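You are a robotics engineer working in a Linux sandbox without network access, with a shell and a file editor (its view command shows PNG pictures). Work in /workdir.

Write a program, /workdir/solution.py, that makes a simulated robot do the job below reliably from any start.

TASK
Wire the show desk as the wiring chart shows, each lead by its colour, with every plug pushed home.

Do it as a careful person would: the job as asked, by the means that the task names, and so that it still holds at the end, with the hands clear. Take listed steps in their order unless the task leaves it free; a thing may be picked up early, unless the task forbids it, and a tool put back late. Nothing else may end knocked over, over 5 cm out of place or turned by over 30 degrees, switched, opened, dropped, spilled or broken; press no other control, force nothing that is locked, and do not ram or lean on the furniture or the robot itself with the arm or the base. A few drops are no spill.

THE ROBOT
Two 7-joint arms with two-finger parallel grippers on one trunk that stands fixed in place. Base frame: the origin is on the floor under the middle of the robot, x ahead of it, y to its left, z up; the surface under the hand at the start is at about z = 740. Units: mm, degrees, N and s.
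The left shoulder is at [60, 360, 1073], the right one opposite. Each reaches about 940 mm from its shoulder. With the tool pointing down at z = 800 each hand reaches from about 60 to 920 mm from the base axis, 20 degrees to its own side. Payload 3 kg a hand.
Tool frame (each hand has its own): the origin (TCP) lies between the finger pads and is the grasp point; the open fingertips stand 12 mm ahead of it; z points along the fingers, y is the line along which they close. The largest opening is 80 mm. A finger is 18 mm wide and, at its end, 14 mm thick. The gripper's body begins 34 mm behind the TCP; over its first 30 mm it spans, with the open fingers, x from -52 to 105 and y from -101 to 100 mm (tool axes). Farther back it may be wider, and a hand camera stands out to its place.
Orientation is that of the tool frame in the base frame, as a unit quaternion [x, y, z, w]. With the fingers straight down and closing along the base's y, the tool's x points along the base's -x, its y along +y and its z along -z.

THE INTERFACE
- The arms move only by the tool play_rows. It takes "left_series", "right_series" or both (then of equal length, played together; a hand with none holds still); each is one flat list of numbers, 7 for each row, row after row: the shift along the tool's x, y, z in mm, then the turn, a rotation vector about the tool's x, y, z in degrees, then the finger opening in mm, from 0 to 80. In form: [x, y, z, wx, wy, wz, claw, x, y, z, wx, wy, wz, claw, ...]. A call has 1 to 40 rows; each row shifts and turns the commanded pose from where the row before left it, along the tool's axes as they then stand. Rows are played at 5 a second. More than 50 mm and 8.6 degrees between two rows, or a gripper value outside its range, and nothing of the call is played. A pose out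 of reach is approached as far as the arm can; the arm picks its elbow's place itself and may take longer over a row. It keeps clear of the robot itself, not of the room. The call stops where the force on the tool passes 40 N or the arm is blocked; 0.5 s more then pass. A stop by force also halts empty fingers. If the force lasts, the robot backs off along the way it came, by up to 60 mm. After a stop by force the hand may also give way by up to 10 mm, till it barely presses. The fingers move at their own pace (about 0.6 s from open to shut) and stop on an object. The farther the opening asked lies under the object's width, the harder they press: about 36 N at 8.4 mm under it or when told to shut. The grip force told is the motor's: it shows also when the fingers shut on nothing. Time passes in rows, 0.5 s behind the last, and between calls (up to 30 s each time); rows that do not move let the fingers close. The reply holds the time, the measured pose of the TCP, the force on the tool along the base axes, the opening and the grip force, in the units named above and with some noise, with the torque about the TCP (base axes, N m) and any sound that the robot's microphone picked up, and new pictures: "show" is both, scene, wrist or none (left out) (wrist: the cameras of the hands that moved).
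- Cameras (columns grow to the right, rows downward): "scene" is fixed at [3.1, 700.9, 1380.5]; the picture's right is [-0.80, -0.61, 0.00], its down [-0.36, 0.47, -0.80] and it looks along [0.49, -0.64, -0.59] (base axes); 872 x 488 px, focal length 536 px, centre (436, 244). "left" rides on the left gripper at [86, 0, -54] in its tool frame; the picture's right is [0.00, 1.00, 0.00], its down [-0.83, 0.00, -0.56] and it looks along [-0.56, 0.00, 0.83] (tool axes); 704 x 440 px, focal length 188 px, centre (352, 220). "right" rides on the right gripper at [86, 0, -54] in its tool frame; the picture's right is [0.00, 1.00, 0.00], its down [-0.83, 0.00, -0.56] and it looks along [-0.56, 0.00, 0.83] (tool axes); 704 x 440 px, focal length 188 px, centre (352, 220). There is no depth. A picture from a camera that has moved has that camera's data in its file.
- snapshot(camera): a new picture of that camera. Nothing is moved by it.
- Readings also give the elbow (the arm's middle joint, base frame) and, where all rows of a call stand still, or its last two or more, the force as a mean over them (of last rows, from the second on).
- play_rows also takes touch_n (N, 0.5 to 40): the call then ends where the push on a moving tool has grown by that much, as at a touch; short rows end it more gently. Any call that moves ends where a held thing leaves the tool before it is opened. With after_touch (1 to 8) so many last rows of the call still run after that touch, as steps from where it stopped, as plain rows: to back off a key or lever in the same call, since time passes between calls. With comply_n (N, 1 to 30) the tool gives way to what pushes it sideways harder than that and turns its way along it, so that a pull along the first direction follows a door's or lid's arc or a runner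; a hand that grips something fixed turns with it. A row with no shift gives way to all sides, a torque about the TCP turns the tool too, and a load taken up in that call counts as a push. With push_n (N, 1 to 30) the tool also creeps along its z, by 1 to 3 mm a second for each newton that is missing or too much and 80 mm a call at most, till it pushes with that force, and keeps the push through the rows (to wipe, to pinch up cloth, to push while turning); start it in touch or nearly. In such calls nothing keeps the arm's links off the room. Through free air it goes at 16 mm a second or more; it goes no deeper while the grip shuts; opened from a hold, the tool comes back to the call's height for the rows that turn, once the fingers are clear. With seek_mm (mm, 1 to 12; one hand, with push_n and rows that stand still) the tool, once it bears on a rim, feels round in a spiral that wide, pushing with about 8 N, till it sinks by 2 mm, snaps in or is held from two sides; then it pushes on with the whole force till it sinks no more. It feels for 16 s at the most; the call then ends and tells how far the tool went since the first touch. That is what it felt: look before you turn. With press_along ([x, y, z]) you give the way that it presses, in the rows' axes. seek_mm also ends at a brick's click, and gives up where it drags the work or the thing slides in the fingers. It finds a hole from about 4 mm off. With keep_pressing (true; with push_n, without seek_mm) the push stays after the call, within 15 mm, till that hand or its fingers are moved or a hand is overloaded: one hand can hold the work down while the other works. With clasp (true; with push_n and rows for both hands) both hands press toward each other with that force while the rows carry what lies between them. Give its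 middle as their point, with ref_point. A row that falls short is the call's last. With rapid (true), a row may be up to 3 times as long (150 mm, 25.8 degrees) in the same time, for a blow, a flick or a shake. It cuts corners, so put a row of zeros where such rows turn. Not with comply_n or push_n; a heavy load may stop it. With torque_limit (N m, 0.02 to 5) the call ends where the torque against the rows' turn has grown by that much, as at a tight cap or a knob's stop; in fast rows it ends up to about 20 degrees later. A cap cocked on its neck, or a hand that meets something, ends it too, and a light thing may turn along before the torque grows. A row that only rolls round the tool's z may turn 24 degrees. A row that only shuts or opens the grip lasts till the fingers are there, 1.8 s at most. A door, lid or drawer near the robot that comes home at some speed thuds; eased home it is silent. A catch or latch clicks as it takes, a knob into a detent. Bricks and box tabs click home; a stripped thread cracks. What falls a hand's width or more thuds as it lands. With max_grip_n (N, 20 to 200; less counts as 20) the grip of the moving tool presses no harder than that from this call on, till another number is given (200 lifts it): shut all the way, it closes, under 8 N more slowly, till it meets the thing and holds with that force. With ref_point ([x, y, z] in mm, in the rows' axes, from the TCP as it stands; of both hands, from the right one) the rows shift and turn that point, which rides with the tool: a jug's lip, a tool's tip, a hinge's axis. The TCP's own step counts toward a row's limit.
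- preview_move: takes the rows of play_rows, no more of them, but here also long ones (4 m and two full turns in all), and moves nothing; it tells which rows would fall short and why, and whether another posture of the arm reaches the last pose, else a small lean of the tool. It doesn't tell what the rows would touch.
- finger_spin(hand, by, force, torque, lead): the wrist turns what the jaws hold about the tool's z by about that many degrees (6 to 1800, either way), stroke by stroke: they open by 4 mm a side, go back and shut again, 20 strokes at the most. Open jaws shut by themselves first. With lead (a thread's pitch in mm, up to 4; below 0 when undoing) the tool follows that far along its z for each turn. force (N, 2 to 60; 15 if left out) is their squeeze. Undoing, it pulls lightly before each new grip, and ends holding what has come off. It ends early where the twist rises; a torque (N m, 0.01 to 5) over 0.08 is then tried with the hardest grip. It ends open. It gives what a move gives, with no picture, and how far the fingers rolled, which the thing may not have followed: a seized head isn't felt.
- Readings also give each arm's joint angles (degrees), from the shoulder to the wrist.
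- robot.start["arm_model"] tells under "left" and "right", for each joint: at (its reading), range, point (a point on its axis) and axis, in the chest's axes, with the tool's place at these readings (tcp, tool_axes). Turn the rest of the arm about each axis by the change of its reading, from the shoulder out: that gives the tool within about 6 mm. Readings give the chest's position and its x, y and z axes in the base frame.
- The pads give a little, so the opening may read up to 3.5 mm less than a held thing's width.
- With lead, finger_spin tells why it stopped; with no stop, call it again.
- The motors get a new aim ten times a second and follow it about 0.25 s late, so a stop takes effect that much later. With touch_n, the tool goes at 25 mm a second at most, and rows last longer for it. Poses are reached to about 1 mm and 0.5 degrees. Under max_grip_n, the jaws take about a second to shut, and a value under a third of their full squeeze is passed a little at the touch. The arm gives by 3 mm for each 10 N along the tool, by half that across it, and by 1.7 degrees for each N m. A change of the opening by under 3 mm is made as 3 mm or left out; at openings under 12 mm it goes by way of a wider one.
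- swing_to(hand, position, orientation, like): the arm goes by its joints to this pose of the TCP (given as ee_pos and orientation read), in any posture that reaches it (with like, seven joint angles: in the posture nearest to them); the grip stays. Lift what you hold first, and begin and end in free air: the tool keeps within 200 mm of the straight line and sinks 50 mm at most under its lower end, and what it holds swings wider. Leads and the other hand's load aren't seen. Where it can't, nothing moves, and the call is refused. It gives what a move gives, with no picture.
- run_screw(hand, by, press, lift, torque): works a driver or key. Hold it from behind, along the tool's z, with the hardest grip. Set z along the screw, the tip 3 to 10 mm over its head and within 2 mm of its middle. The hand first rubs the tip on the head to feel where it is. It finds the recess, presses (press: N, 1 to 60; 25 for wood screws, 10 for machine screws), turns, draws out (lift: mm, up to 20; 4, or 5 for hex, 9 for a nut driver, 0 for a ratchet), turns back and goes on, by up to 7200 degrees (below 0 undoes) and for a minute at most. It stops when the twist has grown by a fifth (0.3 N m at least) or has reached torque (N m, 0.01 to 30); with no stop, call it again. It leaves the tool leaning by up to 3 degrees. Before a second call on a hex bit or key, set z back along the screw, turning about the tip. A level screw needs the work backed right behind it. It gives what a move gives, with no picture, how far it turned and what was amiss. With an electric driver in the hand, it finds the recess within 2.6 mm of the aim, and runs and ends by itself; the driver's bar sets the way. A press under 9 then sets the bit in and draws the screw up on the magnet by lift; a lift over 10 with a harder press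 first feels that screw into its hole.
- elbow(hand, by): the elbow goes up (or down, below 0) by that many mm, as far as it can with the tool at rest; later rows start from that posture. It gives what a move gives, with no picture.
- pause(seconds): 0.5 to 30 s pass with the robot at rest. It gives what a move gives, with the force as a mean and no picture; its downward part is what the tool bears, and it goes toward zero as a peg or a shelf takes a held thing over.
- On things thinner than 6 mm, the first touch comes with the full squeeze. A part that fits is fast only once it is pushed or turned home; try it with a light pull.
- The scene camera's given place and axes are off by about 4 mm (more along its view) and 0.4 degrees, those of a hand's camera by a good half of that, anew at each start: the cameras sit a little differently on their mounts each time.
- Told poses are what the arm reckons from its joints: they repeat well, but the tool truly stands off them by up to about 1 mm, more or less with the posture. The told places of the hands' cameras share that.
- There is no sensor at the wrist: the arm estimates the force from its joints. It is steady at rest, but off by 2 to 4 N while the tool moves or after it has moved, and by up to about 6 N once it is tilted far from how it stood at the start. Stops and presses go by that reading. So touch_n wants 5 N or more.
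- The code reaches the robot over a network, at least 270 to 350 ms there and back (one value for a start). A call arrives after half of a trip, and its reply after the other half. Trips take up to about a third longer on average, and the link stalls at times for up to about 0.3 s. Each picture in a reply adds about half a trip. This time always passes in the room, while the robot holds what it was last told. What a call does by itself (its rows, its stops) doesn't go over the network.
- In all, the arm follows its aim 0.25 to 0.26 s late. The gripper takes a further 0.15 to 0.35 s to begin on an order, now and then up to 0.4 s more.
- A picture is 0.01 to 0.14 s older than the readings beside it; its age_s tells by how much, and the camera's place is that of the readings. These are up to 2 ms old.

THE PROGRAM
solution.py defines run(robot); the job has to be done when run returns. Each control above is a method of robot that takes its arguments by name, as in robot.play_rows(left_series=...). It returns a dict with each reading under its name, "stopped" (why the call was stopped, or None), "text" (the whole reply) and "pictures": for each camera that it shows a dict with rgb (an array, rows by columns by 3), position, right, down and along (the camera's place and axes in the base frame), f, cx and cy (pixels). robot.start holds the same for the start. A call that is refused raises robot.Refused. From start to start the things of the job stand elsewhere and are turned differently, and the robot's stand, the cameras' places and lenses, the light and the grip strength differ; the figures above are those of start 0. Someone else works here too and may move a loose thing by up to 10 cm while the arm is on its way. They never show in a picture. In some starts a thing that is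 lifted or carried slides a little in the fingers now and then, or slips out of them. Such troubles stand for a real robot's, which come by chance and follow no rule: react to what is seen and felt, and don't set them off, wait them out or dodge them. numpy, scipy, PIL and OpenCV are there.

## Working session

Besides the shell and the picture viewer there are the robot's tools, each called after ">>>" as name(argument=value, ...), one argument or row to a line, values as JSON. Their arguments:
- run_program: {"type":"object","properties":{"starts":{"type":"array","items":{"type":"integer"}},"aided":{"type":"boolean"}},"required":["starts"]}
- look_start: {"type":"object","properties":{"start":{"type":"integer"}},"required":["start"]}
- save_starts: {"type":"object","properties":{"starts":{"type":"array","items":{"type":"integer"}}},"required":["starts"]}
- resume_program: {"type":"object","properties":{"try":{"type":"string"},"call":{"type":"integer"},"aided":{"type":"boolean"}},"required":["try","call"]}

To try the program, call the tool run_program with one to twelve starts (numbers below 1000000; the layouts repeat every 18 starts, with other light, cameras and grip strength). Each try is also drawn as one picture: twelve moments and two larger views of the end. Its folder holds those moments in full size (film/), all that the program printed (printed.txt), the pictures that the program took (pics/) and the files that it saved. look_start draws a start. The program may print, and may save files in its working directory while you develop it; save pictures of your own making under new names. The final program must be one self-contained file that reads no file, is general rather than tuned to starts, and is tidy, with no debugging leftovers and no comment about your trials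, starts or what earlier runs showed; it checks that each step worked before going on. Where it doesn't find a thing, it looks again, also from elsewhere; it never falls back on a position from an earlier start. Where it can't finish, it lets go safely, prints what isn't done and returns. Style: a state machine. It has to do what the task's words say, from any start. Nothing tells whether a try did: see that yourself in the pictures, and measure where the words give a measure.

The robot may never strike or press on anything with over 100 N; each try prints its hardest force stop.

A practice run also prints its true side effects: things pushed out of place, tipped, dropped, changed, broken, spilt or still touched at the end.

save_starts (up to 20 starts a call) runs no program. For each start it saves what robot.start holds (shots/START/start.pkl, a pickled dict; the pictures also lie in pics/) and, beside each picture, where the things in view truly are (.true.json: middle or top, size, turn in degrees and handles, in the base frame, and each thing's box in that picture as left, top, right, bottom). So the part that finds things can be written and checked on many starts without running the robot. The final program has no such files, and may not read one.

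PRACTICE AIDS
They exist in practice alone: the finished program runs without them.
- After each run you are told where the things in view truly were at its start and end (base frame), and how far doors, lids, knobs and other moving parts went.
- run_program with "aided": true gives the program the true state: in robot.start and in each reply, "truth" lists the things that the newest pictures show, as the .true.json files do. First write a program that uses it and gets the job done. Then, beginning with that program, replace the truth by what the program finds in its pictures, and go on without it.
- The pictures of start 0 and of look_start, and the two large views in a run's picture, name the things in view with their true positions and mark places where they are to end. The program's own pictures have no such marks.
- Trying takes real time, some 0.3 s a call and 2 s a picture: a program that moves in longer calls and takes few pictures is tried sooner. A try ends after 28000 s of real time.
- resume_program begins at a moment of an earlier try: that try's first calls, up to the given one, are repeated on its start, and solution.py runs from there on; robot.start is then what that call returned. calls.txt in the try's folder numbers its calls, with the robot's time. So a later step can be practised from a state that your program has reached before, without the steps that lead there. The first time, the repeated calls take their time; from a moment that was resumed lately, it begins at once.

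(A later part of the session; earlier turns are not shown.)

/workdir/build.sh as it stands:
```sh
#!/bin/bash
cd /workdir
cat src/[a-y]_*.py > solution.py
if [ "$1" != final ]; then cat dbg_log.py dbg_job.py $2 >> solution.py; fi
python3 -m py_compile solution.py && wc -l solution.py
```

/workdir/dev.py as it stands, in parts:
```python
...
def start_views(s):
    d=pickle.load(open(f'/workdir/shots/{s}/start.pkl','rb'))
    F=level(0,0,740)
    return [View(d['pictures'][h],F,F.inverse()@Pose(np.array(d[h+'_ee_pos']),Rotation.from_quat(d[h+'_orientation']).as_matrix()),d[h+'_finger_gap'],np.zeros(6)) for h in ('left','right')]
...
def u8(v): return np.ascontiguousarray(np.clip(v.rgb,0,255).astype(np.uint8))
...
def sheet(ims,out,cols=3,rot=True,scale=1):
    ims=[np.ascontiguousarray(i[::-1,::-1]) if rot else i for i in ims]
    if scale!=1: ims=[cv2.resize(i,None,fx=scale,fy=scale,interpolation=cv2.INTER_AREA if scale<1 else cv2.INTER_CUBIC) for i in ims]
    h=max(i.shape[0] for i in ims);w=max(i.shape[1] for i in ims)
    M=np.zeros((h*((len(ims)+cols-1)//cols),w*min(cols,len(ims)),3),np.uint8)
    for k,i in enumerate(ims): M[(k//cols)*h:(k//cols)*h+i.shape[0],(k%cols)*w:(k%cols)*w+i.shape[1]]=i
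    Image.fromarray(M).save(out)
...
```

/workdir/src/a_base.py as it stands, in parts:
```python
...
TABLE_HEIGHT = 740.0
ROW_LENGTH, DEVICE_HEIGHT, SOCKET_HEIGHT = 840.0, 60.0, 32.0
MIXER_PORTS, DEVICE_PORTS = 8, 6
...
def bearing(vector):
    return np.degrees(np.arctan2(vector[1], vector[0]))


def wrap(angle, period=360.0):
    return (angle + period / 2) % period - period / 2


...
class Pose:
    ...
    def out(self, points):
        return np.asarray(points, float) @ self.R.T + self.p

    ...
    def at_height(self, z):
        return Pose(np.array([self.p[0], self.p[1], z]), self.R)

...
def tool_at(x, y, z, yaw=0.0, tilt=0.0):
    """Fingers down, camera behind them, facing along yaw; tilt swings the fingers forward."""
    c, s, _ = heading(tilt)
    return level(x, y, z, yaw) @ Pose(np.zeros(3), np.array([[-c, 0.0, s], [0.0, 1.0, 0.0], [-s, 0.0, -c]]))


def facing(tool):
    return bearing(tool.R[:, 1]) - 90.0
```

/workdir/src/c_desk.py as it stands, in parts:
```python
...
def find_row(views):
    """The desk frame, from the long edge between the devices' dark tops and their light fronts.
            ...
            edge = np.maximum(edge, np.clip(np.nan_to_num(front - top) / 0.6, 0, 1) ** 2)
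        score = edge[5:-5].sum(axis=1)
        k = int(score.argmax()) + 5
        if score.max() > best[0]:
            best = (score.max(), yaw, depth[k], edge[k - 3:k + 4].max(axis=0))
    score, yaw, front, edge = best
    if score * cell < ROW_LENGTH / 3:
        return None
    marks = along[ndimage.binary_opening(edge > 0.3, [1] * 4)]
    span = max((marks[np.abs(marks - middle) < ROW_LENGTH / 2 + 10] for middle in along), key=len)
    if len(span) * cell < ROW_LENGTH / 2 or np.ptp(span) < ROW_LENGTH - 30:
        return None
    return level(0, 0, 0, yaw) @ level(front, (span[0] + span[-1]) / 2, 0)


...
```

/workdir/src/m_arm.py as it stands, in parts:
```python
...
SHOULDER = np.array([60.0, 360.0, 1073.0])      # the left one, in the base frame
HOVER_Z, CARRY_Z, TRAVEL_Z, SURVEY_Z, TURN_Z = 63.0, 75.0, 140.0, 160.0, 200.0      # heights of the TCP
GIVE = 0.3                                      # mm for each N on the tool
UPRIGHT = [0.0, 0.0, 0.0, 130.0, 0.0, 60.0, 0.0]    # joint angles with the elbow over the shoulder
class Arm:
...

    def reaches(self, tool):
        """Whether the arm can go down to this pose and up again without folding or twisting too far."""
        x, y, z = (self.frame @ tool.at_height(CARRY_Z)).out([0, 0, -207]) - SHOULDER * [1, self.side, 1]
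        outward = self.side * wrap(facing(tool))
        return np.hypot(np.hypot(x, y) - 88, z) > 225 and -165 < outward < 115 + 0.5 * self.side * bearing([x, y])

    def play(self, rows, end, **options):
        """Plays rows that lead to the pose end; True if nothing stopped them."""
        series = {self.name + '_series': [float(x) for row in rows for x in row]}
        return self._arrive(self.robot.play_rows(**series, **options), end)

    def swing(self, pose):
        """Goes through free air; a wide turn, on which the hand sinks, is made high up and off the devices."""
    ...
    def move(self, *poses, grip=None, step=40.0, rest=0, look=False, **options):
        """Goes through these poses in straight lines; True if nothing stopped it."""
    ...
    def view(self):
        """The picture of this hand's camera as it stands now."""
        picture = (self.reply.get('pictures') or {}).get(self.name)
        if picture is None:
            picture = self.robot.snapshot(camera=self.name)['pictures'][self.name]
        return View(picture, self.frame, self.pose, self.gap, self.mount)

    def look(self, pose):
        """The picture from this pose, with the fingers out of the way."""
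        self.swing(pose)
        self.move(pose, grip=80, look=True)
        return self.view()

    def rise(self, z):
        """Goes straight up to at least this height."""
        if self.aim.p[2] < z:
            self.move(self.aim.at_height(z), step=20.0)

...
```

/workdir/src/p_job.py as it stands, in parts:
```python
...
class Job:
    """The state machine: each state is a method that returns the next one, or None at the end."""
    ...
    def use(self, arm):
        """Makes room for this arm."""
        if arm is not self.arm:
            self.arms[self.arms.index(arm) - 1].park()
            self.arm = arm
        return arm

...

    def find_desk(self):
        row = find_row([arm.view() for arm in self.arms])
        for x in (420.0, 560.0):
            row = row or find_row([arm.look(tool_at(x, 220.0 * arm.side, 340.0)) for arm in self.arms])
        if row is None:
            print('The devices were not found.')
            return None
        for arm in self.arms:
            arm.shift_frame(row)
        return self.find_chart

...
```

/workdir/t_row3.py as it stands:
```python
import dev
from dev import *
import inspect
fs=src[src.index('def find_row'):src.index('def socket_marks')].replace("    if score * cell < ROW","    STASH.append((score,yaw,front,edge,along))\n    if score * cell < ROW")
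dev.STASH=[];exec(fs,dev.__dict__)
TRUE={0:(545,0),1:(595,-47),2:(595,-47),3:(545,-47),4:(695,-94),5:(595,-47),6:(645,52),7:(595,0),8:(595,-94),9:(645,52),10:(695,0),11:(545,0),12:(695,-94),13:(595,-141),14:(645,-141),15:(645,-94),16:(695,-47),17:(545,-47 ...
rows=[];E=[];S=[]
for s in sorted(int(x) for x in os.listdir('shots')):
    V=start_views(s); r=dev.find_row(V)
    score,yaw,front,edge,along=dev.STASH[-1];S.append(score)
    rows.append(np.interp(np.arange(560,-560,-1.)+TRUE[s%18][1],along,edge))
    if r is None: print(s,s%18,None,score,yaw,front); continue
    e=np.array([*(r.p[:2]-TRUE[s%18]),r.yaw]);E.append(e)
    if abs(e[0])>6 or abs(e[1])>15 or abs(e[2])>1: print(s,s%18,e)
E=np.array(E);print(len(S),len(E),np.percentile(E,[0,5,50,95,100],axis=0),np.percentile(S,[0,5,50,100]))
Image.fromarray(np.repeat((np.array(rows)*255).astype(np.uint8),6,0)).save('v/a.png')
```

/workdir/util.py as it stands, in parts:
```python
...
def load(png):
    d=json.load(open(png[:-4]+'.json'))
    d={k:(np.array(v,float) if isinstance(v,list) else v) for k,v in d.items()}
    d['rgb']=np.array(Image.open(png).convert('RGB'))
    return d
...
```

View /workdir/v/a.png

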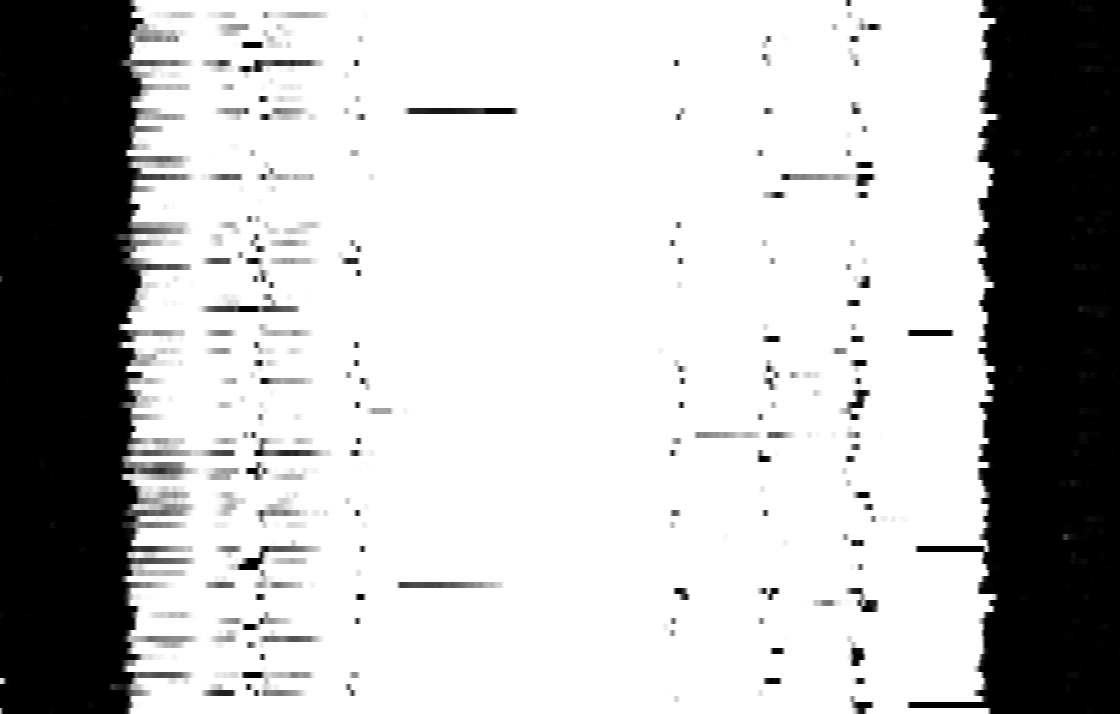

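```bash
cd /workdir && python3 - <<'EOF'
p='src/c_desk.py';s=open(p).read()
s=s.replace("edge > 0.3, [1] * 4)]","edge > 0.15, [1] * 4)]").replace("np.ptp(span) < ROW_LENGTH - 30","np.ptp(span) < ROW_LENGTH - 40");open(p,'w').write(s)
p='src/a_base.py';s=open(p).read()
s=s.replace("= 840.0, 60.0, 32.0","= 850.0, 60.0, 32.0");open(p,'w').write(s)
p='src/p_job.py';s=open(p).read()
old=s[s.index("    def find_desk(self):"):s.index("        if row is None:")]
new='''    def find_desk(self):
        views = [arm.view() for arm in self.arms]
        row = find_row(views)
        for x, y in ((400, 300), (570, 180), (480, 360)):
            if row is None:
                views = views[-2:] + [arm.look(tool_at(x, y * arm.side, 340)) for arm in self.arms]
                row = find_row(views)
'''
s=s.replace(old,new);open(p,'w').write(s)
p='src/m_arm.py';s=open(p).read()
old=s[s.index("    def look(self, pose):"):s.index("    def rise(self, z):")]
new='''    def look(self, pose):
        """The picture from this pose, or from where something stopped the hand, with the fingers out of the way."""
        self.move(pose if self.swing(pose) else self.aim, grip=80, look=True)
        return self.view()

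'''
s=s.replace(old,new);open(p,'w').write(s)
EOF
python3 t_row3.py; python3 - <<'EOF'
import pickle,os,numpy as np
np.set_printoptions(precision=1,suppress=True,linewidth=200)
L=[]
for s in sorted(int(x) for x in os.listdir('/workdir/shots')):
    d=pickle.load(open(f'/workdir/shots/{s}/start.pkl','rb'))
    L.append([*d['left_ee_pos'],*d['right_ee_pos'],d['left_ee_pos'][1]-d['right_ee_pos'][1],d['pictures']['left']['f'],d['pictures']['right']['f'],*d['chest position']])
L=np.array(L);print(np.percentile(L,[0,5,50,95,100],axis=0))
EOF
cat dbg_log.py dbg_job.py; grep -h "stopped" runs/03[29]_*/log.txt | grep -v touch | head
```

```text
40024 10 [ 7. 10.  0.]
40072 4 None 161.6644063728118 0.0 696.0
40098 12 None 180.4688867253239 0.0 696.0
119 117 [[-3.  -8.   0. ]
 [-1.  -4.2  0. ]
 [ 1.   2.   0. ]
 [ 5.   9.   0. ]
 [ 7.  10.   1. ]] [160.6 170.6 196.9 217.9]
[[ 421.8   71.  1001.3  405.9 -406.9 1001.8  365.6  187.6  187.6   -0.2   -0.2 1072.7]
 [ 447.5  147.  1005.1  465.1 -343.8 1005.9  384.4  187.6  187.6   -0.2   -0.1 1072.9]
 [ 548.5  256.5 1054.   548.2 -213.7 1054.7  472.7  187.6  187.6    0.     0.  1073. ]
 [ 650.1  378.9 1107.1  651.3  -86.  1105.7  571.6  187.6  187.6    0.2    0.2 1073.1]
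 [ 663.2  421.8 1110.1  678.9  -52.3 1109.6  606.6  187.6  187.6    0.3    0.3 1073.2]]

import json as _json, sys as _sys, time as _time
_view0=Arm.view
TAG=['']
def _view(self):
    v=_view0(self)
    cam=self.frame@v.told
    with open('views.jsonl','a') as f:
        f.write(_json.dumps(dict(hand=self.name,tag=TAG[0],t=self.reply['time_s'],cam=cam.p.tolist(),along=cam.R[:,2].tolist(),p=v.tool.p.tolist(),R=v.tool.R.tolist(),gap=v.gap,mount=list(map(float,self.mount)),
            frame=[*self.frame.p.tolist(),self.frame.yaw],truth=[t for t in self.reply.get('truth',[]) if 'plug' in t['name']]))+'\n')
    NV[0]+=1
    return v
NV=[0]; NC=[0]
Arm.view=_view

def _log(*a):
    with open('log.txt','a') as f: f.write(' '.join(str(x) for x in a)+'\n')
np.set_printoptions(precision=1,suppress=True,linewidth=200)
_play0=Arm._arrive
def _play(self,reply,end):
    ok=_play0(self,reply,end)
    extra=[l for l in self.reply['text'].split('\n') if l.startswith(('heard','the ','stopped')) ]
    extra=[e.replace('the commanded pose is now the measured one','').replace('tool went since the first touch','').replace('it sank and bears again, or is held from two sides','sank')[:130] for e in extra]
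    if extra: _log('     !',self.reply['time_s'],self.pose.p,'F',self.reply[self.name+'_force'],'gap',self.gap,extra)
    elif self.off_by(end)[0]>3 or self.off_by(end)[1]>2: _log('     ! short',self.reply['time_s'],self.pose.p,np.array(self.off_by(end)))
    return ok
Arm._arrive=_play
_note0=Arm._note
def _note(self,reply):
    _note0(self,reply)
    with open('joints.txt','a') as f: f.write(f"{reply['time_s']} {self.name[0]} {TAG[0].split(' ')[0]} {np.array(reply[self.name+'_ee_pos']).round()} t{-self.pose.pitch:.0f} y{facing(self.pose):.0f} q {np.array(reply[self.name+'_joint angles']).round()} e {np.array(reply[self.name+'_elbow']).round()}\n".replace('. ',' ').replace('.]',']'))
Arm._note=_note
_fit0=fit_plug
def fit_plug(views,colour,guess,freedom,*a,**k):
    r=_fit0(views,colour,guess,freedom,*a,**k)
    d=guess.inverse()@r.pose
    if freedom is IN_HAND or freedom is UNDER_HAND:
        _log('     fit','hand' if freedom is IN_HAND else 'hover',d.p,Rotation.from_matrix(d.R).as_rotvec(degrees=True),'m %.2f'%r.match,'v',NV[0]-1)
    if freedom is IN_SOCKET: SEAT.append(f'{colour[:3]}{d.p[0]:+.1f}/{r.match:.2f}/{body_share(views,r):.2f}')
    return r
SEAT=[]
def _nm(e): return ('K' if e.colour=='black' else e.colour[0].upper())+e.name[0]
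def _run(self):
    state=self.find_desk; n=0
    while state:
        name=state.__name__; TAG[0]=name+(' '+_nm(self.end) if self.end else ''); t0=_time.process_time()
        state=state(); a=self.arm; n+=1
        s=f"{a.reply['time_s'] if a else 0} {name}"
        if name=='find_chart': s+=f' {self.chart}'
        if name=='find_sockets': s+=' '+' '.join(f'{x.frame.p} {x.frame.yaw:.2f} {x.mount}' for x in self.arms)+' '+' '.join(f'{_nm(e)}{e.y:.1f}' for e in self.ends)
        if name=='survey':
            s+=f' v{NV[0]-3} '+' '.join(f'{_nm(e)}'+('=' if e.home else f'({e.plug.pose.p[0]:.0f},{e.plug.pose.p[1]:.0f},{e.plug.pose.p[2]:.1f},{e.plug.pose.yaw:.0f},{e.plug.match:.2f})' if e.plug else '?') for e in self.ends if e.arm is a)+' | '+' '.join(SEAT); SEAT.clear()
        if name=='choose' and state in (self.pick,self.tug):
            g=self.grasp; P=self.planner
            s+=f' {_nm(self.end)} try{self.end.tries}'
            if g: s+=f' at {g.tool.p} yaw {wrap(facing(g.tool)):.0f} tilt {-g.tool.pitch:.0f} gap {g.gap:.0f} cost {g.cost:.2f}'+(f' TUG to {g.path[-1].p}' if g.on_cord else ' RETREAT' if g.path else '')+(' UNDER' if P.under_a_cord(self.end) else '')
            s+=' | '+' '.join(f'{_nm(e)}:'+(f'{x.cost:.1f}' if x else 'X') for e,x in P.grasps.items() if not x or x.cost>0)
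        if name in ('pick','push','tug','lay_down','tip_over','square_up','stretch'): s+=f' tcp {a.pose.p} yaw {facing(a.pose):.1f} tilt {-a.pose.pitch:.1f} gap {a.gap}'
        if name=='push': s+=f' standoff {self.standoff():.1f}'
        if name in ('survey','choose'): s+=f' cpu {_time.process_time()-t0:.1f}'
        if not (name in('lift','carry','line_up','let_go') and state.__name__ in ('carry','line_up','push','survey')): _log(s,'->',state.__name__ if state else None)
        if n>330: break
    left=[_nm(e) for e in self.ends if not e.home]
    _log('END',left); print('left:',left)
Job.run=_run
     ! 127.5 [-21.3  94.3  40.4] F [-1.6, 1.7, 1.2] gap 15.1 ['the left : [9.2, 0.3, 0.3]', 'heard: snap', 'stopped in row 10 (left hand): sank; ']
     ! 173.5 [-16.  343.2  39.9] F [-1.7, 0.3, 1.7] gap 15.1 ['the left : [9.5, 0.1, 0.4]', 'heard: snap', 'stopped in row 10 (left hand): sank; ']
     ! 219.5 [-16.5 131.8  40.9] F [-2.8, 1.5, 1.6] gap 20.2 ['the left : [6.6, 0.3, 0.4]', 'heard: snap', 'stopped in row 10 (left hand): sank; ']
     ! 274.4 [-17.1 388.6  40.4] F [1.7, 0.0, -2.1] gap 20.2 ['the left : [6.9, -0.8, 0.7]', 'heard: snap', 'stopped in row 10 (left hand): sank; ']
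     ! 355.9 [-15.2 252.2  40.2] F [-3.5, -0.2, -0.4] gap 13.4 ['the left : [20.1, 0.1, 1.9]', 'heard: snap', 'stopped in row 10 (left hand): sank; ']
     ! 404.1 [-15.   56.2  38.8] F [-2.5, 0.4, 1.5] gap 13.9 ['the left : [19.6, -0.1, 0.3]', 'heard: snap', 'stopped in row 10 (left hand): sank; ']
     ! 459.7 [-17.2 -20.   40.6] F [-0.1, 0.8, 0.7] gap 11.5 ['the right : [6.8, 0.2, 1.1]', 'heard: snap', 'stopped in row 10 (right hand): sank; ']
     ! 505.6 [ -13.  -261.7   49.3] F [-0.7, 0.1, 4.7] gap 0.0 ['the right : [18.6, 0.7, 7.6]', 'stopped in row 10 (right hand): the held thing left the tool; ']
     ! 539.8 [ -14.5 -262.9   39.4] F [0.7, -0.8, 0.1] gap 11.5 ['the right : [6.1, -0.4, 0.2]', 'heard: snap', 'stopped in row 10 (right hand): sank; ']
     ! 592.0 [-16.8  18.4  41.7] F [-0.7, 0.5, 0.6] gap 16.2 ['the right : [6.9, -0.1, 0.6]', 'heard: snap', 'stopped in row 10 (right hand): sank; ']
```

```bash
cd /workdir && sed -i 's/((400, 300), (570, 180), (480, 360))/((400, 260), (570, 180), (480, 320))/' src/p_job.py && cat src/f_grasp.py src/g_order.py && sed -n 1,45p src/e_cords.py
```

```text
# ---------------------------------------------------------------------------------- grasps

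PAD, FINGER, FINGERTIP = 9.0, 14.0, 12.0    # a finger's half width, its thickness, its end past the TCP
TILT, GRIP_BACK = 8.0, 3.0                  # the usual grasp: the TCP lies this far behind a body's middle
AT_A_CORD, AT_A_PLUG, OVER_A_CORD = 1.2, 2.0, 5.4       # heights of the fingertips
CORD_GAP = 12.0                             # the opening for a cord

HAND_POINTS = np.vstack([
    box([-21, 21], np.linspace(-102, 102, 35), [-34]),
    box([-26, 26], np.linspace(-102, 102, 35), [-50, -90]),
    box([-52], [-30, 0, 30], [-47, -80]),
    box([70, 105], [-16, 16], [-35, -50]),
])


@dataclass
class Grasp:
    tool: Pose
    gap: float
    cost: float = 0.0
    path: tuple = ()                # the tool's poses as it draws what it holds along the table
    on_cord: bool = False


def reach_down(point, yaw, tilt=TILT, tips=AT_A_CORD):
    """The tool over this point, with its fingertips at the height tips."""
    c, s, _ = heading(tilt)
    return tool_at(point[0], point[1], tips + FINGERTIP * c + PAD * abs(s), yaw, tilt)


def usual_grasp(plug):
    return reach_down(plug.pose.out([-GRIP_BACK, 0, 0]), plug.pose.yaw, tips=AT_A_PLUG)


def hand_room(tool, gap):
    """The least distance of the hand from the devices and from what stands on them or out of them."""
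    fingers = tool.out(box([-PAD, PAD], np.array([-1, 1]) * (gap / 2 + FINGER), [-8, FINGERTIP]))
    x, _, z = tool.out(HAND_POINTS).T
    steps = ((-BODY - BOOT, SOCKET_HEIGHT + 5), (0.0, DEVICE_HEIGHT + 3), (42.0, DEVICE_HEIGHT + 100))
    return min(-fingers[:, 0].max(), *(np.maximum(front - x, z - top).min() for front, top in steps))


def finger_room(tool, gap, points, thickness=FINGER):
    """How far these points stay from the fingers and the space between them, all the way down."""
    x, y, z = level(*tool.out([0, 0, FINGERTIP]), facing(tool)).into(points).T
    z = z + PAD * abs(tool.R[2, 0])
    slant = np.clip(z, 0, None) * np.tan(np.radians(tool.pitch))
    room = outside(x, y, np.minimum(slant, 0) - PAD, np.maximum(slant, 0) + PAD,
                   gap / 2 + thickness + np.clip(z - 22, 0, 17))
    return room[z > -CORD_RADIUS - 0.5].min(initial=np.inf)


def within(points, place, distance):
    """Those of the points that lie this near to the place, seen from above."""
    return points[np.hypot(*(points - place)[:, :2].T) < distance]


def over_plug(plug, points):
    """How far each point lies outside the plug's body and tip, seen from above."""
    x, y, _ = plug.pose.into(points).T
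    return np.minimum(outside(x, y, -BODY / 2, BODY / 2, plug.kind.width / 2),
                      outside(x, y, 0, BODY / 2 + plug.kind.tip, 3.5))


def hindrance(plug, points, blur=2.0):
    """How likely things at these points are to bar the fingers from this plug, from 0 to 1."""
    x, y, _ = plug.pose.into(points).T
    beside = expit(-outside(x, y, -BODY / 2, 7, plug.kind.width / 2 + 20) / blur)
    over = expit(-(over_plug(plug, points) + 1) / blur)
    return np.maximum(over, beside * np.where(points[:, 2] > 8, 1.0, 0.3)).max(initial=0.0)


def plan_grasp(arm, plug, cords=NOTHING, solids=NOTHING):
    """The best way to take this plug and nothing else, clear of the cords and solids; or None."""
    kind = plug.kind
    cords, solids = within(cords, plug.pose.p, 70), within(solids, plug.pose.p, 70)
    above = cords[cords[:, 2] > plug.pose.p[2] - 2]
    free_from = plug.pose.into(above[over_plug(plug, above) < -1])[:, 0].min(initial=np.inf)
    if free_from < BODY / 2:
        return None
    retreat = max(BODY / 2 + kind.tip + 3 - free_from, 0)       # a tip is drawn out from under a cord
    shallow = 0.4 if kind.round else 0.3
    tilts = [(np.clip(lean + plug.pose.pitch, -20, 16), cost)
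             for lean, cost in ((TILT, 0.0), (12.0, 0.05), (16.0, 0.12), (0.0, 0.15))]
    choices = ([(skew, abs(skew) / 60) for skew in range(-30, 31, 6)],
               # at the last two tilts the plug may have to be laid down and taken anew
               [*tilts, (TILT, 0.6), (-20.0, 0.6)],
               [(GRIP_BACK, 0.0), (7.0, 0.1), (0.0, 0.1)],
               # the fingertips may stay above a cord that lies flat, or press down one that hangs
               [((AT_A_PLUG, FINGER), 0.0), ((OVER_A_CORD, FINGER), shallow), ((OVER_A_CORD, 2.0), shallow + 0.2)],
               [(9.0, 0.0), (5.5, 0.08), (3.5, 0.25)])
    options = sorted((sum(cost for _, cost in option), *(value for value, _ in option))
                     for option in itertools.product(*choices))
    for cost, skew, tilt, back, (tips, thickness), slack in options:
        if cost > 0.8:
            break
        c, s, _ = heading(abs(skew))
        gap = (kind.width + 2 * PAD * s) / c + slack
        tips = max(tips, plug.pose.p[2] - kind.height / 2)
        tool = reach_down(plug.pose.out([-back, 0, 0]), plug.pose.yaw + skew, tilt, tips)
        path = (tool.shifted([0, 0, 4.0] - retreat * heading(plug.pose.yaw)),) if retreat else ()
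        if (finger_room(tool, gap, cords, thickness) > 0.5 and finger_room(tool, gap, solids) > slack / 4
                and hand_room(tool, gap) > 4 and arm.reaches(tool)
                and all(finger_room(pose, kind.width, solids) > 0 for pose in path)):
            return Grasp(tool, gap, cost + retreat / 150, path)
    return None


def cord_holds(end, cords, solids):
    """The grasps that could take this end's cord, each with the cord's length from there to the plug."""
    boot, half = BODY / 2 + BOOT, CORD_LENGTH / 2
    near = [end.pose.nudged([-boot - 2, 0, 0, 0, 0, 0]), *cords.trace(end.plug, half + 10)]
    far = cords.trace(end.partner.plug, half - 10) if end.partner.plug else []
    spots = [(spot, boot + 5 * k) for k, spot in enumerate(near)]
    spots += [(spot, boot + CORD_LENGTH - 5 * k) for k, spot in enumerate(far, 1)]
    own = np.array([[*spot.p[:2], CORD_RADIUS, length] for spot, length in spots])
    others = np.vstack([points for colour, points in cords.points.items() if colour != end.colour])
    solids = np.vstack([solids, end.plug.top()])
    for spot, length in spots[::2]:
        close = within(np.vstack([others, own[np.abs(own[:, 3] - length) > 40, :3]]), spot.p, 60)
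        flat, holds = close[close[:, 2] < 8], []
        for skew in (0, -18, 18, -36, 36):
            tool, gap = reach_down(spot.p, wrap(spot.yaw + skew, 180.0)), CORD_GAP + abs(skew) / 2.7
            if length < CORD_LENGTH - 80 and hand_room(tool, gap) > 5 and finger_room(tool, gap, solids) > 2:
                risk = (0.6 * (finger_room(tool, gap, close) < 0.5) + 0.7 * (finger_room(tool, gap, flat) < -0.5)
                        + 1.0 * (finger_room(tool, gap, close, 1.0) < 0))
                holds.append(Grasp(tool, gap, risk + abs(skew) / 200 + 0.5 * len(within(end.tugged, spot.p, 12))))
        if holds:
            yield min(holds, key=lambda hold: hold.cost), length


def drawn_along(plug, spot, length, angle, distance):
    """How the hand and the plug move when the cord is drawn from a spot, at an angle to the line from the plug.

    Returns a pair of motions for each quarter of the way.  The plug trails like a cart, once the
    cord is taut.
    """
    link = (spot - plug.pose.p)[:2]
    span, way = np.linalg.norm(link), heading(bearing(link) + angle)
    motions = []
    for gone in np.linspace(0, distance, 5)[1:]:
        taut = max(gone - 0.8 * max(length - span, 0), 0)
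        swing = angle - 2 * np.degrees(np.arctan(np.tan(np.radians(angle) / 2) * np.exp(-taut / span)))
        motions.append([level(*spot + along * way, swing) @ level(*-spot) for along in (gone, taut)])
    return motions


def pushed_along(start, goal, points):
    """How far the fingers push the first of these points that they meet on their way from start to goal."""
    x, y, _ = level(*start, bearing(goal - start)).into(points).T
    met = np.sort(x[(x > 0) & (np.abs(y) < 12)])[3:4]       # past a few stray ones
    return np.max(np.linalg.norm(goal - start) + 12 - met, initial=0.0)


def plan_tug(end, cords, solids):
    """How to draw a plug that can't be gripped to a free place by its cord; or None."""
    arm, plug = end.arm, end.plug
    others = within(np.vstack([*cords.around(plug, 170).values(), solids]), plug.pose.p, 220)
    aloft = np.vstack([points[points[:, 2] > 9] for colour, points in cords.points.items() if colour != plug.colour])
    options = []
    for hold, length in cord_holds(end, cords, solids):
        widest = 160 if length < 50 else 80         # close behind the plug, the cord is stiff enough to push
        for angle, distance in itertools.product(range(-widest, widest + 1, 20), (35, 55, 80, 110, 150)):
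            motions = drawn_along(plug, hold.tool.p, length, angle, distance)
            hand, drawn = motions[-1][0].out(hold.tool.p), Plug(plug.colour, motions[-1][1] @ plug.pose)
            slack = CORD_LENGTH + 2 * (BODY / 2 + BOOT) - length - np.linalg.norm(hand - end.partner.pose.p)
            moved = np.linalg.norm(drawn.pose.p - plug.pose.p)
            if hand[0] > -280 and abs(hand[1]) < 440 and slack > 25 and moved > 20 and drawn.pose.p[0] < -60:
                cost = hold.cost + distance / 600 + length / 600 + (drawn.pose.yaw / 130) ** 2 + abs(angle) / 200
                cost += max(-hand[0] - 220, 0) / 200 + max(-drawn.pose.p[0] - 160, 0) / 100
                cost += 1.2 * hindrance(drawn, within(others, drawn.pose.p, 70), 5.0)
                cost += min(pushed_along(hold.tool.p, hand, aloft) / 70, 1.2)
                options.append((cost + 0.5 * (hand_room(usual_grasp(drawn), 30) < 12), hold, motions))
    best = None
    for cost, hold, motions in sorted(options, key=lambda option: option[0]):
        if best and cost > best.cost:
            break
        for tilt, about in itertools.product((TILT, -10.0, -25.0), (0, 180)):
            tool = reach_down(hold.tool.p, facing(hold.tool) + about, tilt)
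            path = tuple((hand @ tool).shifted([0, 0, 7.0]) for hand, _ in motions)
            if all(arm.reaches(pose) and hand_room(pose, hold.gap) > 5 and finger_room(pose, CORD_GAP, solids) > 2
                   for pose in (tool, *path)):
                cost += 0.05 * sum((over_plug(Plug(plug.colour, motion @ plug.pose), others) < 0).any()
                                   for _, motion in motions)
                if best is None or cost < best.cost:
                    best = Grasp(tool, hold.gap, cost, path, on_cord=True)
                break
    return best

# ---------------------------------------------------------------------------------- the order

@dataclass(eq=False)
class End:
    """A socket that the chart wants filled, and the plug that is meant for it."""
    colour: str
    name: str
    arm: 'Arm'
    y: float
    plug: Plug = None               # as last seen
    partner: 'End' = None
    home: bool = False
    pushed_to: Pose = None          # its plug's pose as first seen after the last push
    leeway: float = 1.6             # how far out of its socket the pictures may show a plug that is home
    tries: int = 0
    doubted: bool = False           # the last close look didn't bear the survey out
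    missed: bool = False            # the last grasp failed
    tippings: int = 0               # how often its plug, lying on its edge, has been pushed over
    stretches: int = 0              # and how often its cord has been drawn out to turn it
    tugged: np.ndarray = field(default_factory=NOTHING.copy)    # where its cord has been taken

    @property
    def seat(self):
        """The pose of a plug that is home."""
        return level(-BODY / 2, self.y, SOCKET_HEIGHT)

    @property
    def pose(self):
        return self.plug.pose if self.plug else self.seat

    @property
    def in_socket(self):
        return self.plug is not None and np.linalg.norm(self.plug.pose.p - self.seat.p) < 12

    @property
    def nearly_home(self):
        return self.in_socket and self.seat.p[0] - self.pose.p[0] < 4

    def has_shifted(self):
        """Whether the plug stands out of its socket or askew, or has moved since it was pushed."""
        self.pushed_to = self.pushed_to or self.pose
        return any(pose.p[0] - self.pose.p[0] > depth or abs(pose.yaw - self.pose.yaw) > angle
                   for pose, depth, angle in ((self.seat, self.leeway, 5.0), (self.pushed_to, 0.7, 2.8)))

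    def dragged(self):
        """The likely pose of this end's plug once its partner has gone home first."""
        side = np.sign(self.partner.y - self.y)
        forward, sideways, _ = self.partner.seat.p - self.partner.pose.p
        push = forward * np.clip(0.25 - side * sideways / 300, 0.03, 0.7)
        swing = np.clip(0.2 * side * sideways + 0.4 * max(forward - 70, 0), 0, 60)
        return level(*self.pose.p + [push, -0.6 * side * push, 0], self.pose.yaw - side * swing)


class Planner:
    """Weighs the orders in which the loose plugs could go in by how many get covered or dragged on the way."""

    def __init__(self, ends, loose, cords):
        self.ends, self.loose, self.cords = ends, loose, cords
        self.around = {end: cords[end.arm].around(end.plug) for end in loose}
        self.grasps = {end: plan_grasp(end.arm, end.plug, np.vstack(list(self.around[end].values())), self.solids(end))
                       if end.plug.match else None for end in loose}

    def solids(self, end):
        """The points of all plugs but this end's, with the first stretch of cord of those in sockets."""
        others = [other for other in self.ends if other.plug and other is not end]
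        stub = box(-BODY / 2 - BOOT - np.arange(4, 21, 4), [-3, 3], [0])
        return np.vstack([NOTHING, *(other.plug.top() for other in others),
                          *(other.pose.out(stub) for other in others if other.in_socket)])

    def bend(self, end, poses):
        """The y of a lead's bend once its ends are at these poses."""
        pair = (end, end.partner)
        points = self.cords[end.arm].points[end.colour]
        if all(poses[e].p[2] == SOCKET_HEIGHT or e.home for e in pair) or not len(points):
            return np.mean([poses[e].p[1] for e in pair])
        far = sum(np.linalg.norm(points - e.pose.p, axis=1) for e in pair)
        y = points[np.abs(far - min(far.max(), CORD_LENGTH + 30)).argmin(), 1]
        for e in pair:
            forward, sideways, _ = poses[e].p - e.pose.p
            y += 0.5 * sideways + 0.3 * forward * np.sign(e.y - e.partner.y)
        return y

    def risks(self, colour, seated):
        """How much this lead hinders each loose plug, once these of its ends have gone home."""
        pair = [end for end in self.ends if end.colour == colour]
        poses = {end: end.seat if end in seated else end.dragged() if seated and not end.home else end.pose
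                 for end in pair}
        tops = {end: Plug(colour, poses[end]).top() for end in pair}
        if seated:
            cord, blur = guess_cord(*poses.values(), self.bend(pair[0], poses))
        risks = []
        for end in self.loose:
            plug = Plug(end.colour, poses.get(end, end.pose))
            if seated:
                far = np.linalg.norm(cord - plug.pose.p, axis=1) > 70 if end in pair else slice(None)
                risk = hindrance(plug, cord[far], blur[far])
            else:
                risk = hindrance(plug, self.around[end][colour])
            risk = max(risk, hindrance(plug, np.vstack([tops[other] for other in pair if other is not end])))
            if end in pair and end not in seated:
                grasp = plan_grasp(end.arm, plug)
                risk += (grasp.cost if grasp else 1.0) + (plug.pose.p[0] - end.pose.p[0]) / 100
            risks.append(risk)
        return np.array(risks)

    def costs(self):
        """For each loose end, the cost of the best order that begins with it."""
        sets, bits = np.arange(1 << len(self.loose)), np.arange(len(self.loose))[:, None]
        done = sets >> bits & 1
        step = np.zeros(done.shape)
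        for colour in COLOURS:
            own = [k for k, end in enumerate(self.loose) if end.colour == colour]
            for state in itertools.product((0, 1), repeat=len(own)):
                seated = [self.loose[k] for k, flag in zip(own, state) if flag]
                step[:, (done[own].T == state).all(axis=1)] += self.risks(colour, seated)[:, None]
        step[:, 0] = [grasp.cost if grasp else 1.0 for grasp in self.grasps.values()]
        step = np.minimum(step, 1.0) * (1 + 0.05 * done.sum(axis=0))
        for k, other in enumerate(self.loose):
            # A lead with one end in is easily dragged by its neighbours, and a plug near the panels under them.
            # One that topples is hard to set upright again.
            half = done[self.loose.index(other.partner)] if other.partner in self.loose else other.partner.home
            harm = 0.6 * half + 0.15 * np.exp(min(other.pose.p[0] + 40, 0) / 30) + 0.06 * other.plug.kind.topples
            step[[end.arm is other.arm and end.colour != other.colour for end in self.loose]] += harm * (1 - done[k])
        to_go = np.zeros(len(sets))
        for _ in self.loose:
            total = np.where(done, np.inf, step + to_go[sets | 1 << bits])
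            to_go = np.append(total.min(axis=0)[:-1], 0.0)
        return dict(zip(self.loose, total[:, 0]))

    def ranking(self, arm):
        """The loose ends, best first.  The arm that is at work goes on where it is all the same."""
        costs = self.costs() if self.loose else {}
        costs = {end: cost + 0.05 * (end.arm is not arm) + 0.1 * end.tries for end, cost in costs.items()}
        return sorted(costs, key=lambda end: (not end.in_socket, costs[end]))

    def under_a_cord(self, end):
        """Whether a lead that is plugged in runs close behind this end's plug."""
        return any(len(within(self.around[end][other.colour], end.pose.out([-70, 0, 0]), 60))
                   for other in self.ends if other.home and other.colour != end.colour)

    def free_spot(self, end, place, span=None):
        """A pose on the table near this place where this end's plug can be laid down and gripped again.

        span, if given, is how far from its partner it is to lie.
        """
        cords = [points for colour, points in self.around[end].items() if colour != end.colour]
        points, z = np.vstack([self.solids(end), *cords]), end.plug.kind.height / 2

        def cost(spot):
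            crowding = [hindrance(Plug(end.colour, spot @ level(0, y, 0)), points) for y in (0, 0, -28, 28)]
            apart, tool = np.linalg.norm(spot.p - end.partner.pose.p), usual_grasp(Plug(end.colour, spot))
            unfit = abs(spot.p[1]) > 450 or hand_room(tool, 44) < 12 or not end.arm.reaches(tool)
            misfit = abs(apart - span) / 15 if span else 2.0 * (apart > 0.8 * CORD_LENGTH)
            return 0.5 * sum(crowding) + np.linalg.norm(spot.p - place) / 500 + misfit + 10 * unfit

        # It is laid along its cord, which would else spring round and wedge it between the fingers.
        return min((level(x, y, z, np.clip((y - end.partner.pose.p[1]) / 4.5, -70, 70))
                    for x in range(-70, -196, -25) for y in place[1] + np.arange(-120, 121, 15)), key=cost)

# ---------------------------------------------------------------------------------- the cords

class Area:
    """The part of the table before the devices that one arm looks after, as a grid."""
    cell = 2.0

    def __init__(self, side):
        self.xs = np.arange(-330.0, -7.0, self.cell)
        self.ys = np.arange(-340.0, 340.0, self.cell) + 220.0 * side

    def grid(self, z):
        return np.stack(np.broadcast_arrays(self.xs[:, None], self.ys, z), axis=-1)

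    def cells(self, points):
        """The (column, row) places of these points in the grid."""
        return (points[..., [1, 0]] - [self.ys[0], self.xs[0]]) / self.cell

    def tally(self, points, values):
        """For each cell, the sum of the values of the points in it and next to it."""
        sums = np.zeros((len(self.xs), len(self.ys)))
        np.add.at(sums, tuple(np.round(self.cells(points)).astype(int).T[::-1]), values)
        return ndimage.convolve(sums, disc(3), mode='constant')


def without_specks(mask):
    parts, _ = ndimage.label(ndimage.binary_dilation(mask))
    return mask & (np.bincount(parts.ravel(), mask.ravel()) >= 18)[parts]


def lead_pixels(view, colour):
    """The pixels of this colour; for black, thin dark lines too."""
    mask = view.paint.masks[colour]
    if colour == 'black':
        light = view.paint.rgb.max(axis=2)
        mask = mask | view.open & (light < 0.62 * cv2.morphologyEx(light, cv2.MORPH_CLOSE, disc(9)))
    return mask


def colour_codes(view, points):
    """One bit for each colour that the view shows at a point, and the top bit where it can't see."""
    image = np.where(view.open, 0, 128).astype(np.uint8)
    for bit, colour in enumerate(COLOURS):
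        image |= cv2.dilate(lead_pixels(view, colour).astype(np.uint8), disc(3)) << bit
    pixels = view.project(points)
```

```bash
cd /workdir && python3 -c "
from dev import *
ims=[]
for s in range(18):
    V=start_views(s); im=np.ascontiguousarray(u8(V[1])[::-1,::-1]); cv2.putText(im,str(s),(10,40),0,1.3,(255,255,0),3); ims.append(im)
sheet(ims,'v/a.png',cols=5,rot=False,scale=0.5)
"
```

```text
(no output)
```

View /workdir/v/a.png

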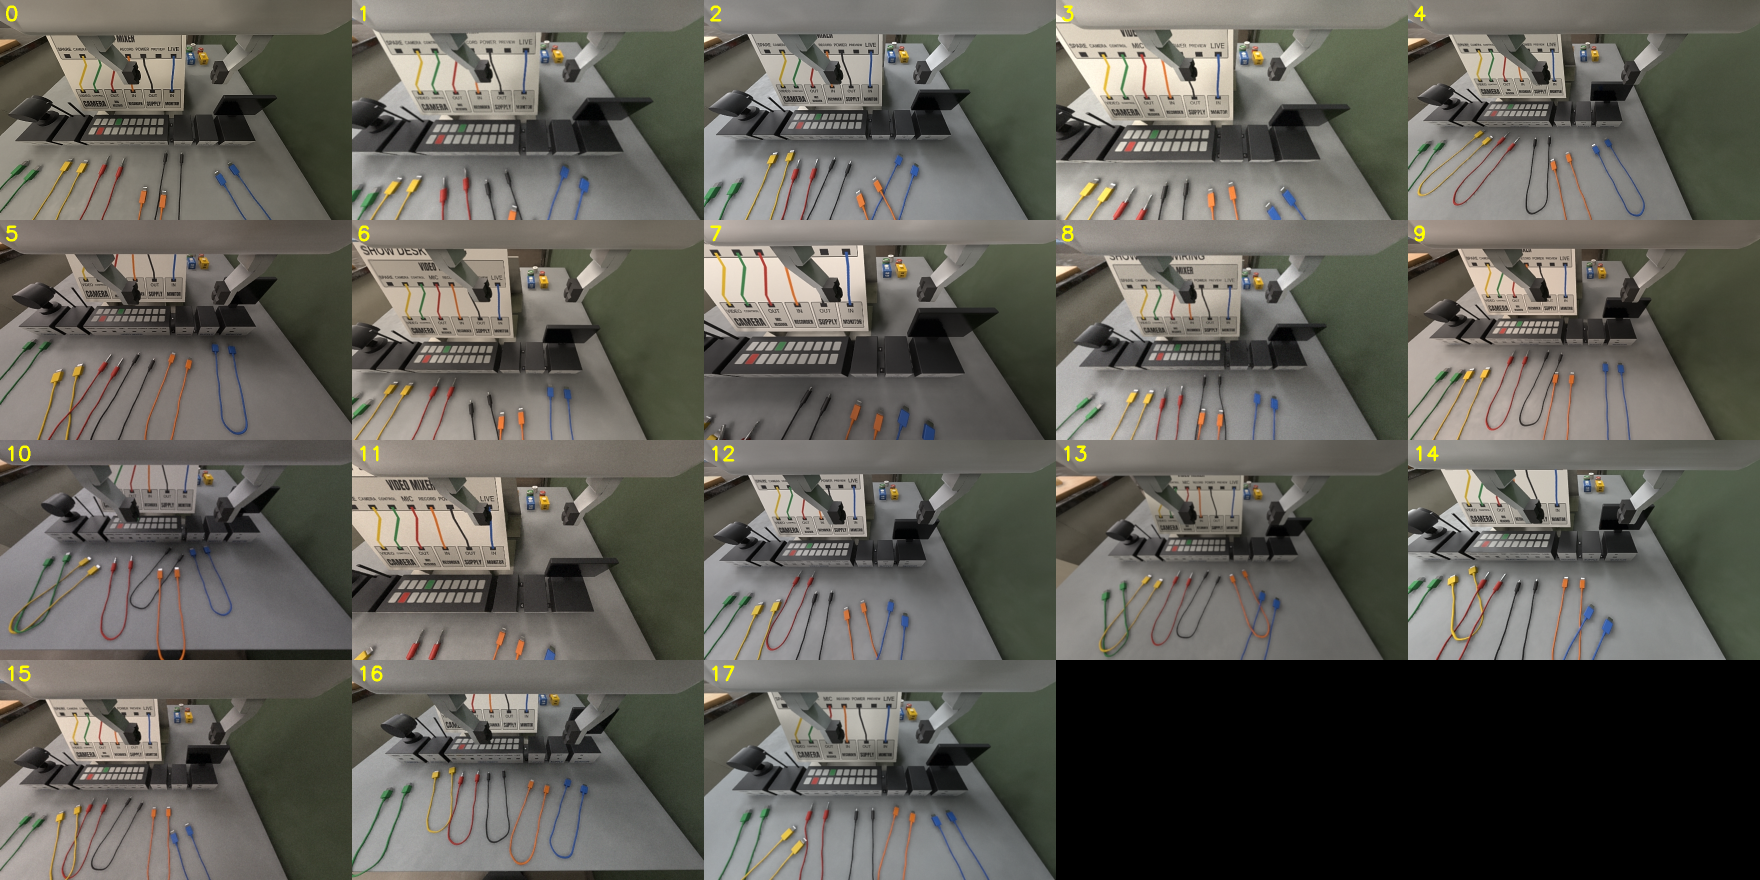

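```bash
cd /workdir && python3 - <<'EOF'
p='src/m_arm.py';s=open(p).read()
old=s[s.index("    def reaches(self, tool):"):s.index("    def play(self")]
new='''    def reaches(self, tool):
        """Whether the arm can go down to this pose and up again without folding, twisting or straying too far."""
        wrist = tool.at_height(CARRY_Z).out([0, 0, -207])
        if max(abs(tool.p[1]), abs(wrist[1])) > SIDE_LIMIT:
            return False
        x, y, z = self.frame.out(wrist) - SHOULDER * [1, self.side, 1]
        outward = self.side * wrap(facing(tool))
        return np.hypot(np.hypot(x, y) - 88, z) > 225 and -165 < outward < 115 + 0.5 * self.side * bearing([x, y])

'''
s=s.replace(old,new)
s=s.replace("GIVE = 0.3  ","SIDE_LIMIT = 485.0                              # of the hand's y: past the table's end a wall may stand\nGIVE = 0.3  ")
open(p,'w').write(s)
EOF
cat > exp_open.py <<'EOF'

def _choose(self):
    stale=[a for a in self.arms if a not in self.cords]
    if stale:
        self.use(stale[0]); return self.survey
    return None
_choose.__name__='chose'
Job.choose=_choose
EOF
./build.sh dbg exp_open.py; grep -ho "at \[[^]]*\]\|TUG to \[[^]]*\]" runs/*/log.txt | tr -d '[]' | awk '{y=$(NF-1); if(y>mx)mx=y; if(y<mn)mn=y} END{print mn,mx,NR}'
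```

```text
1670 solution.py
-418.4 481.1 2129
```

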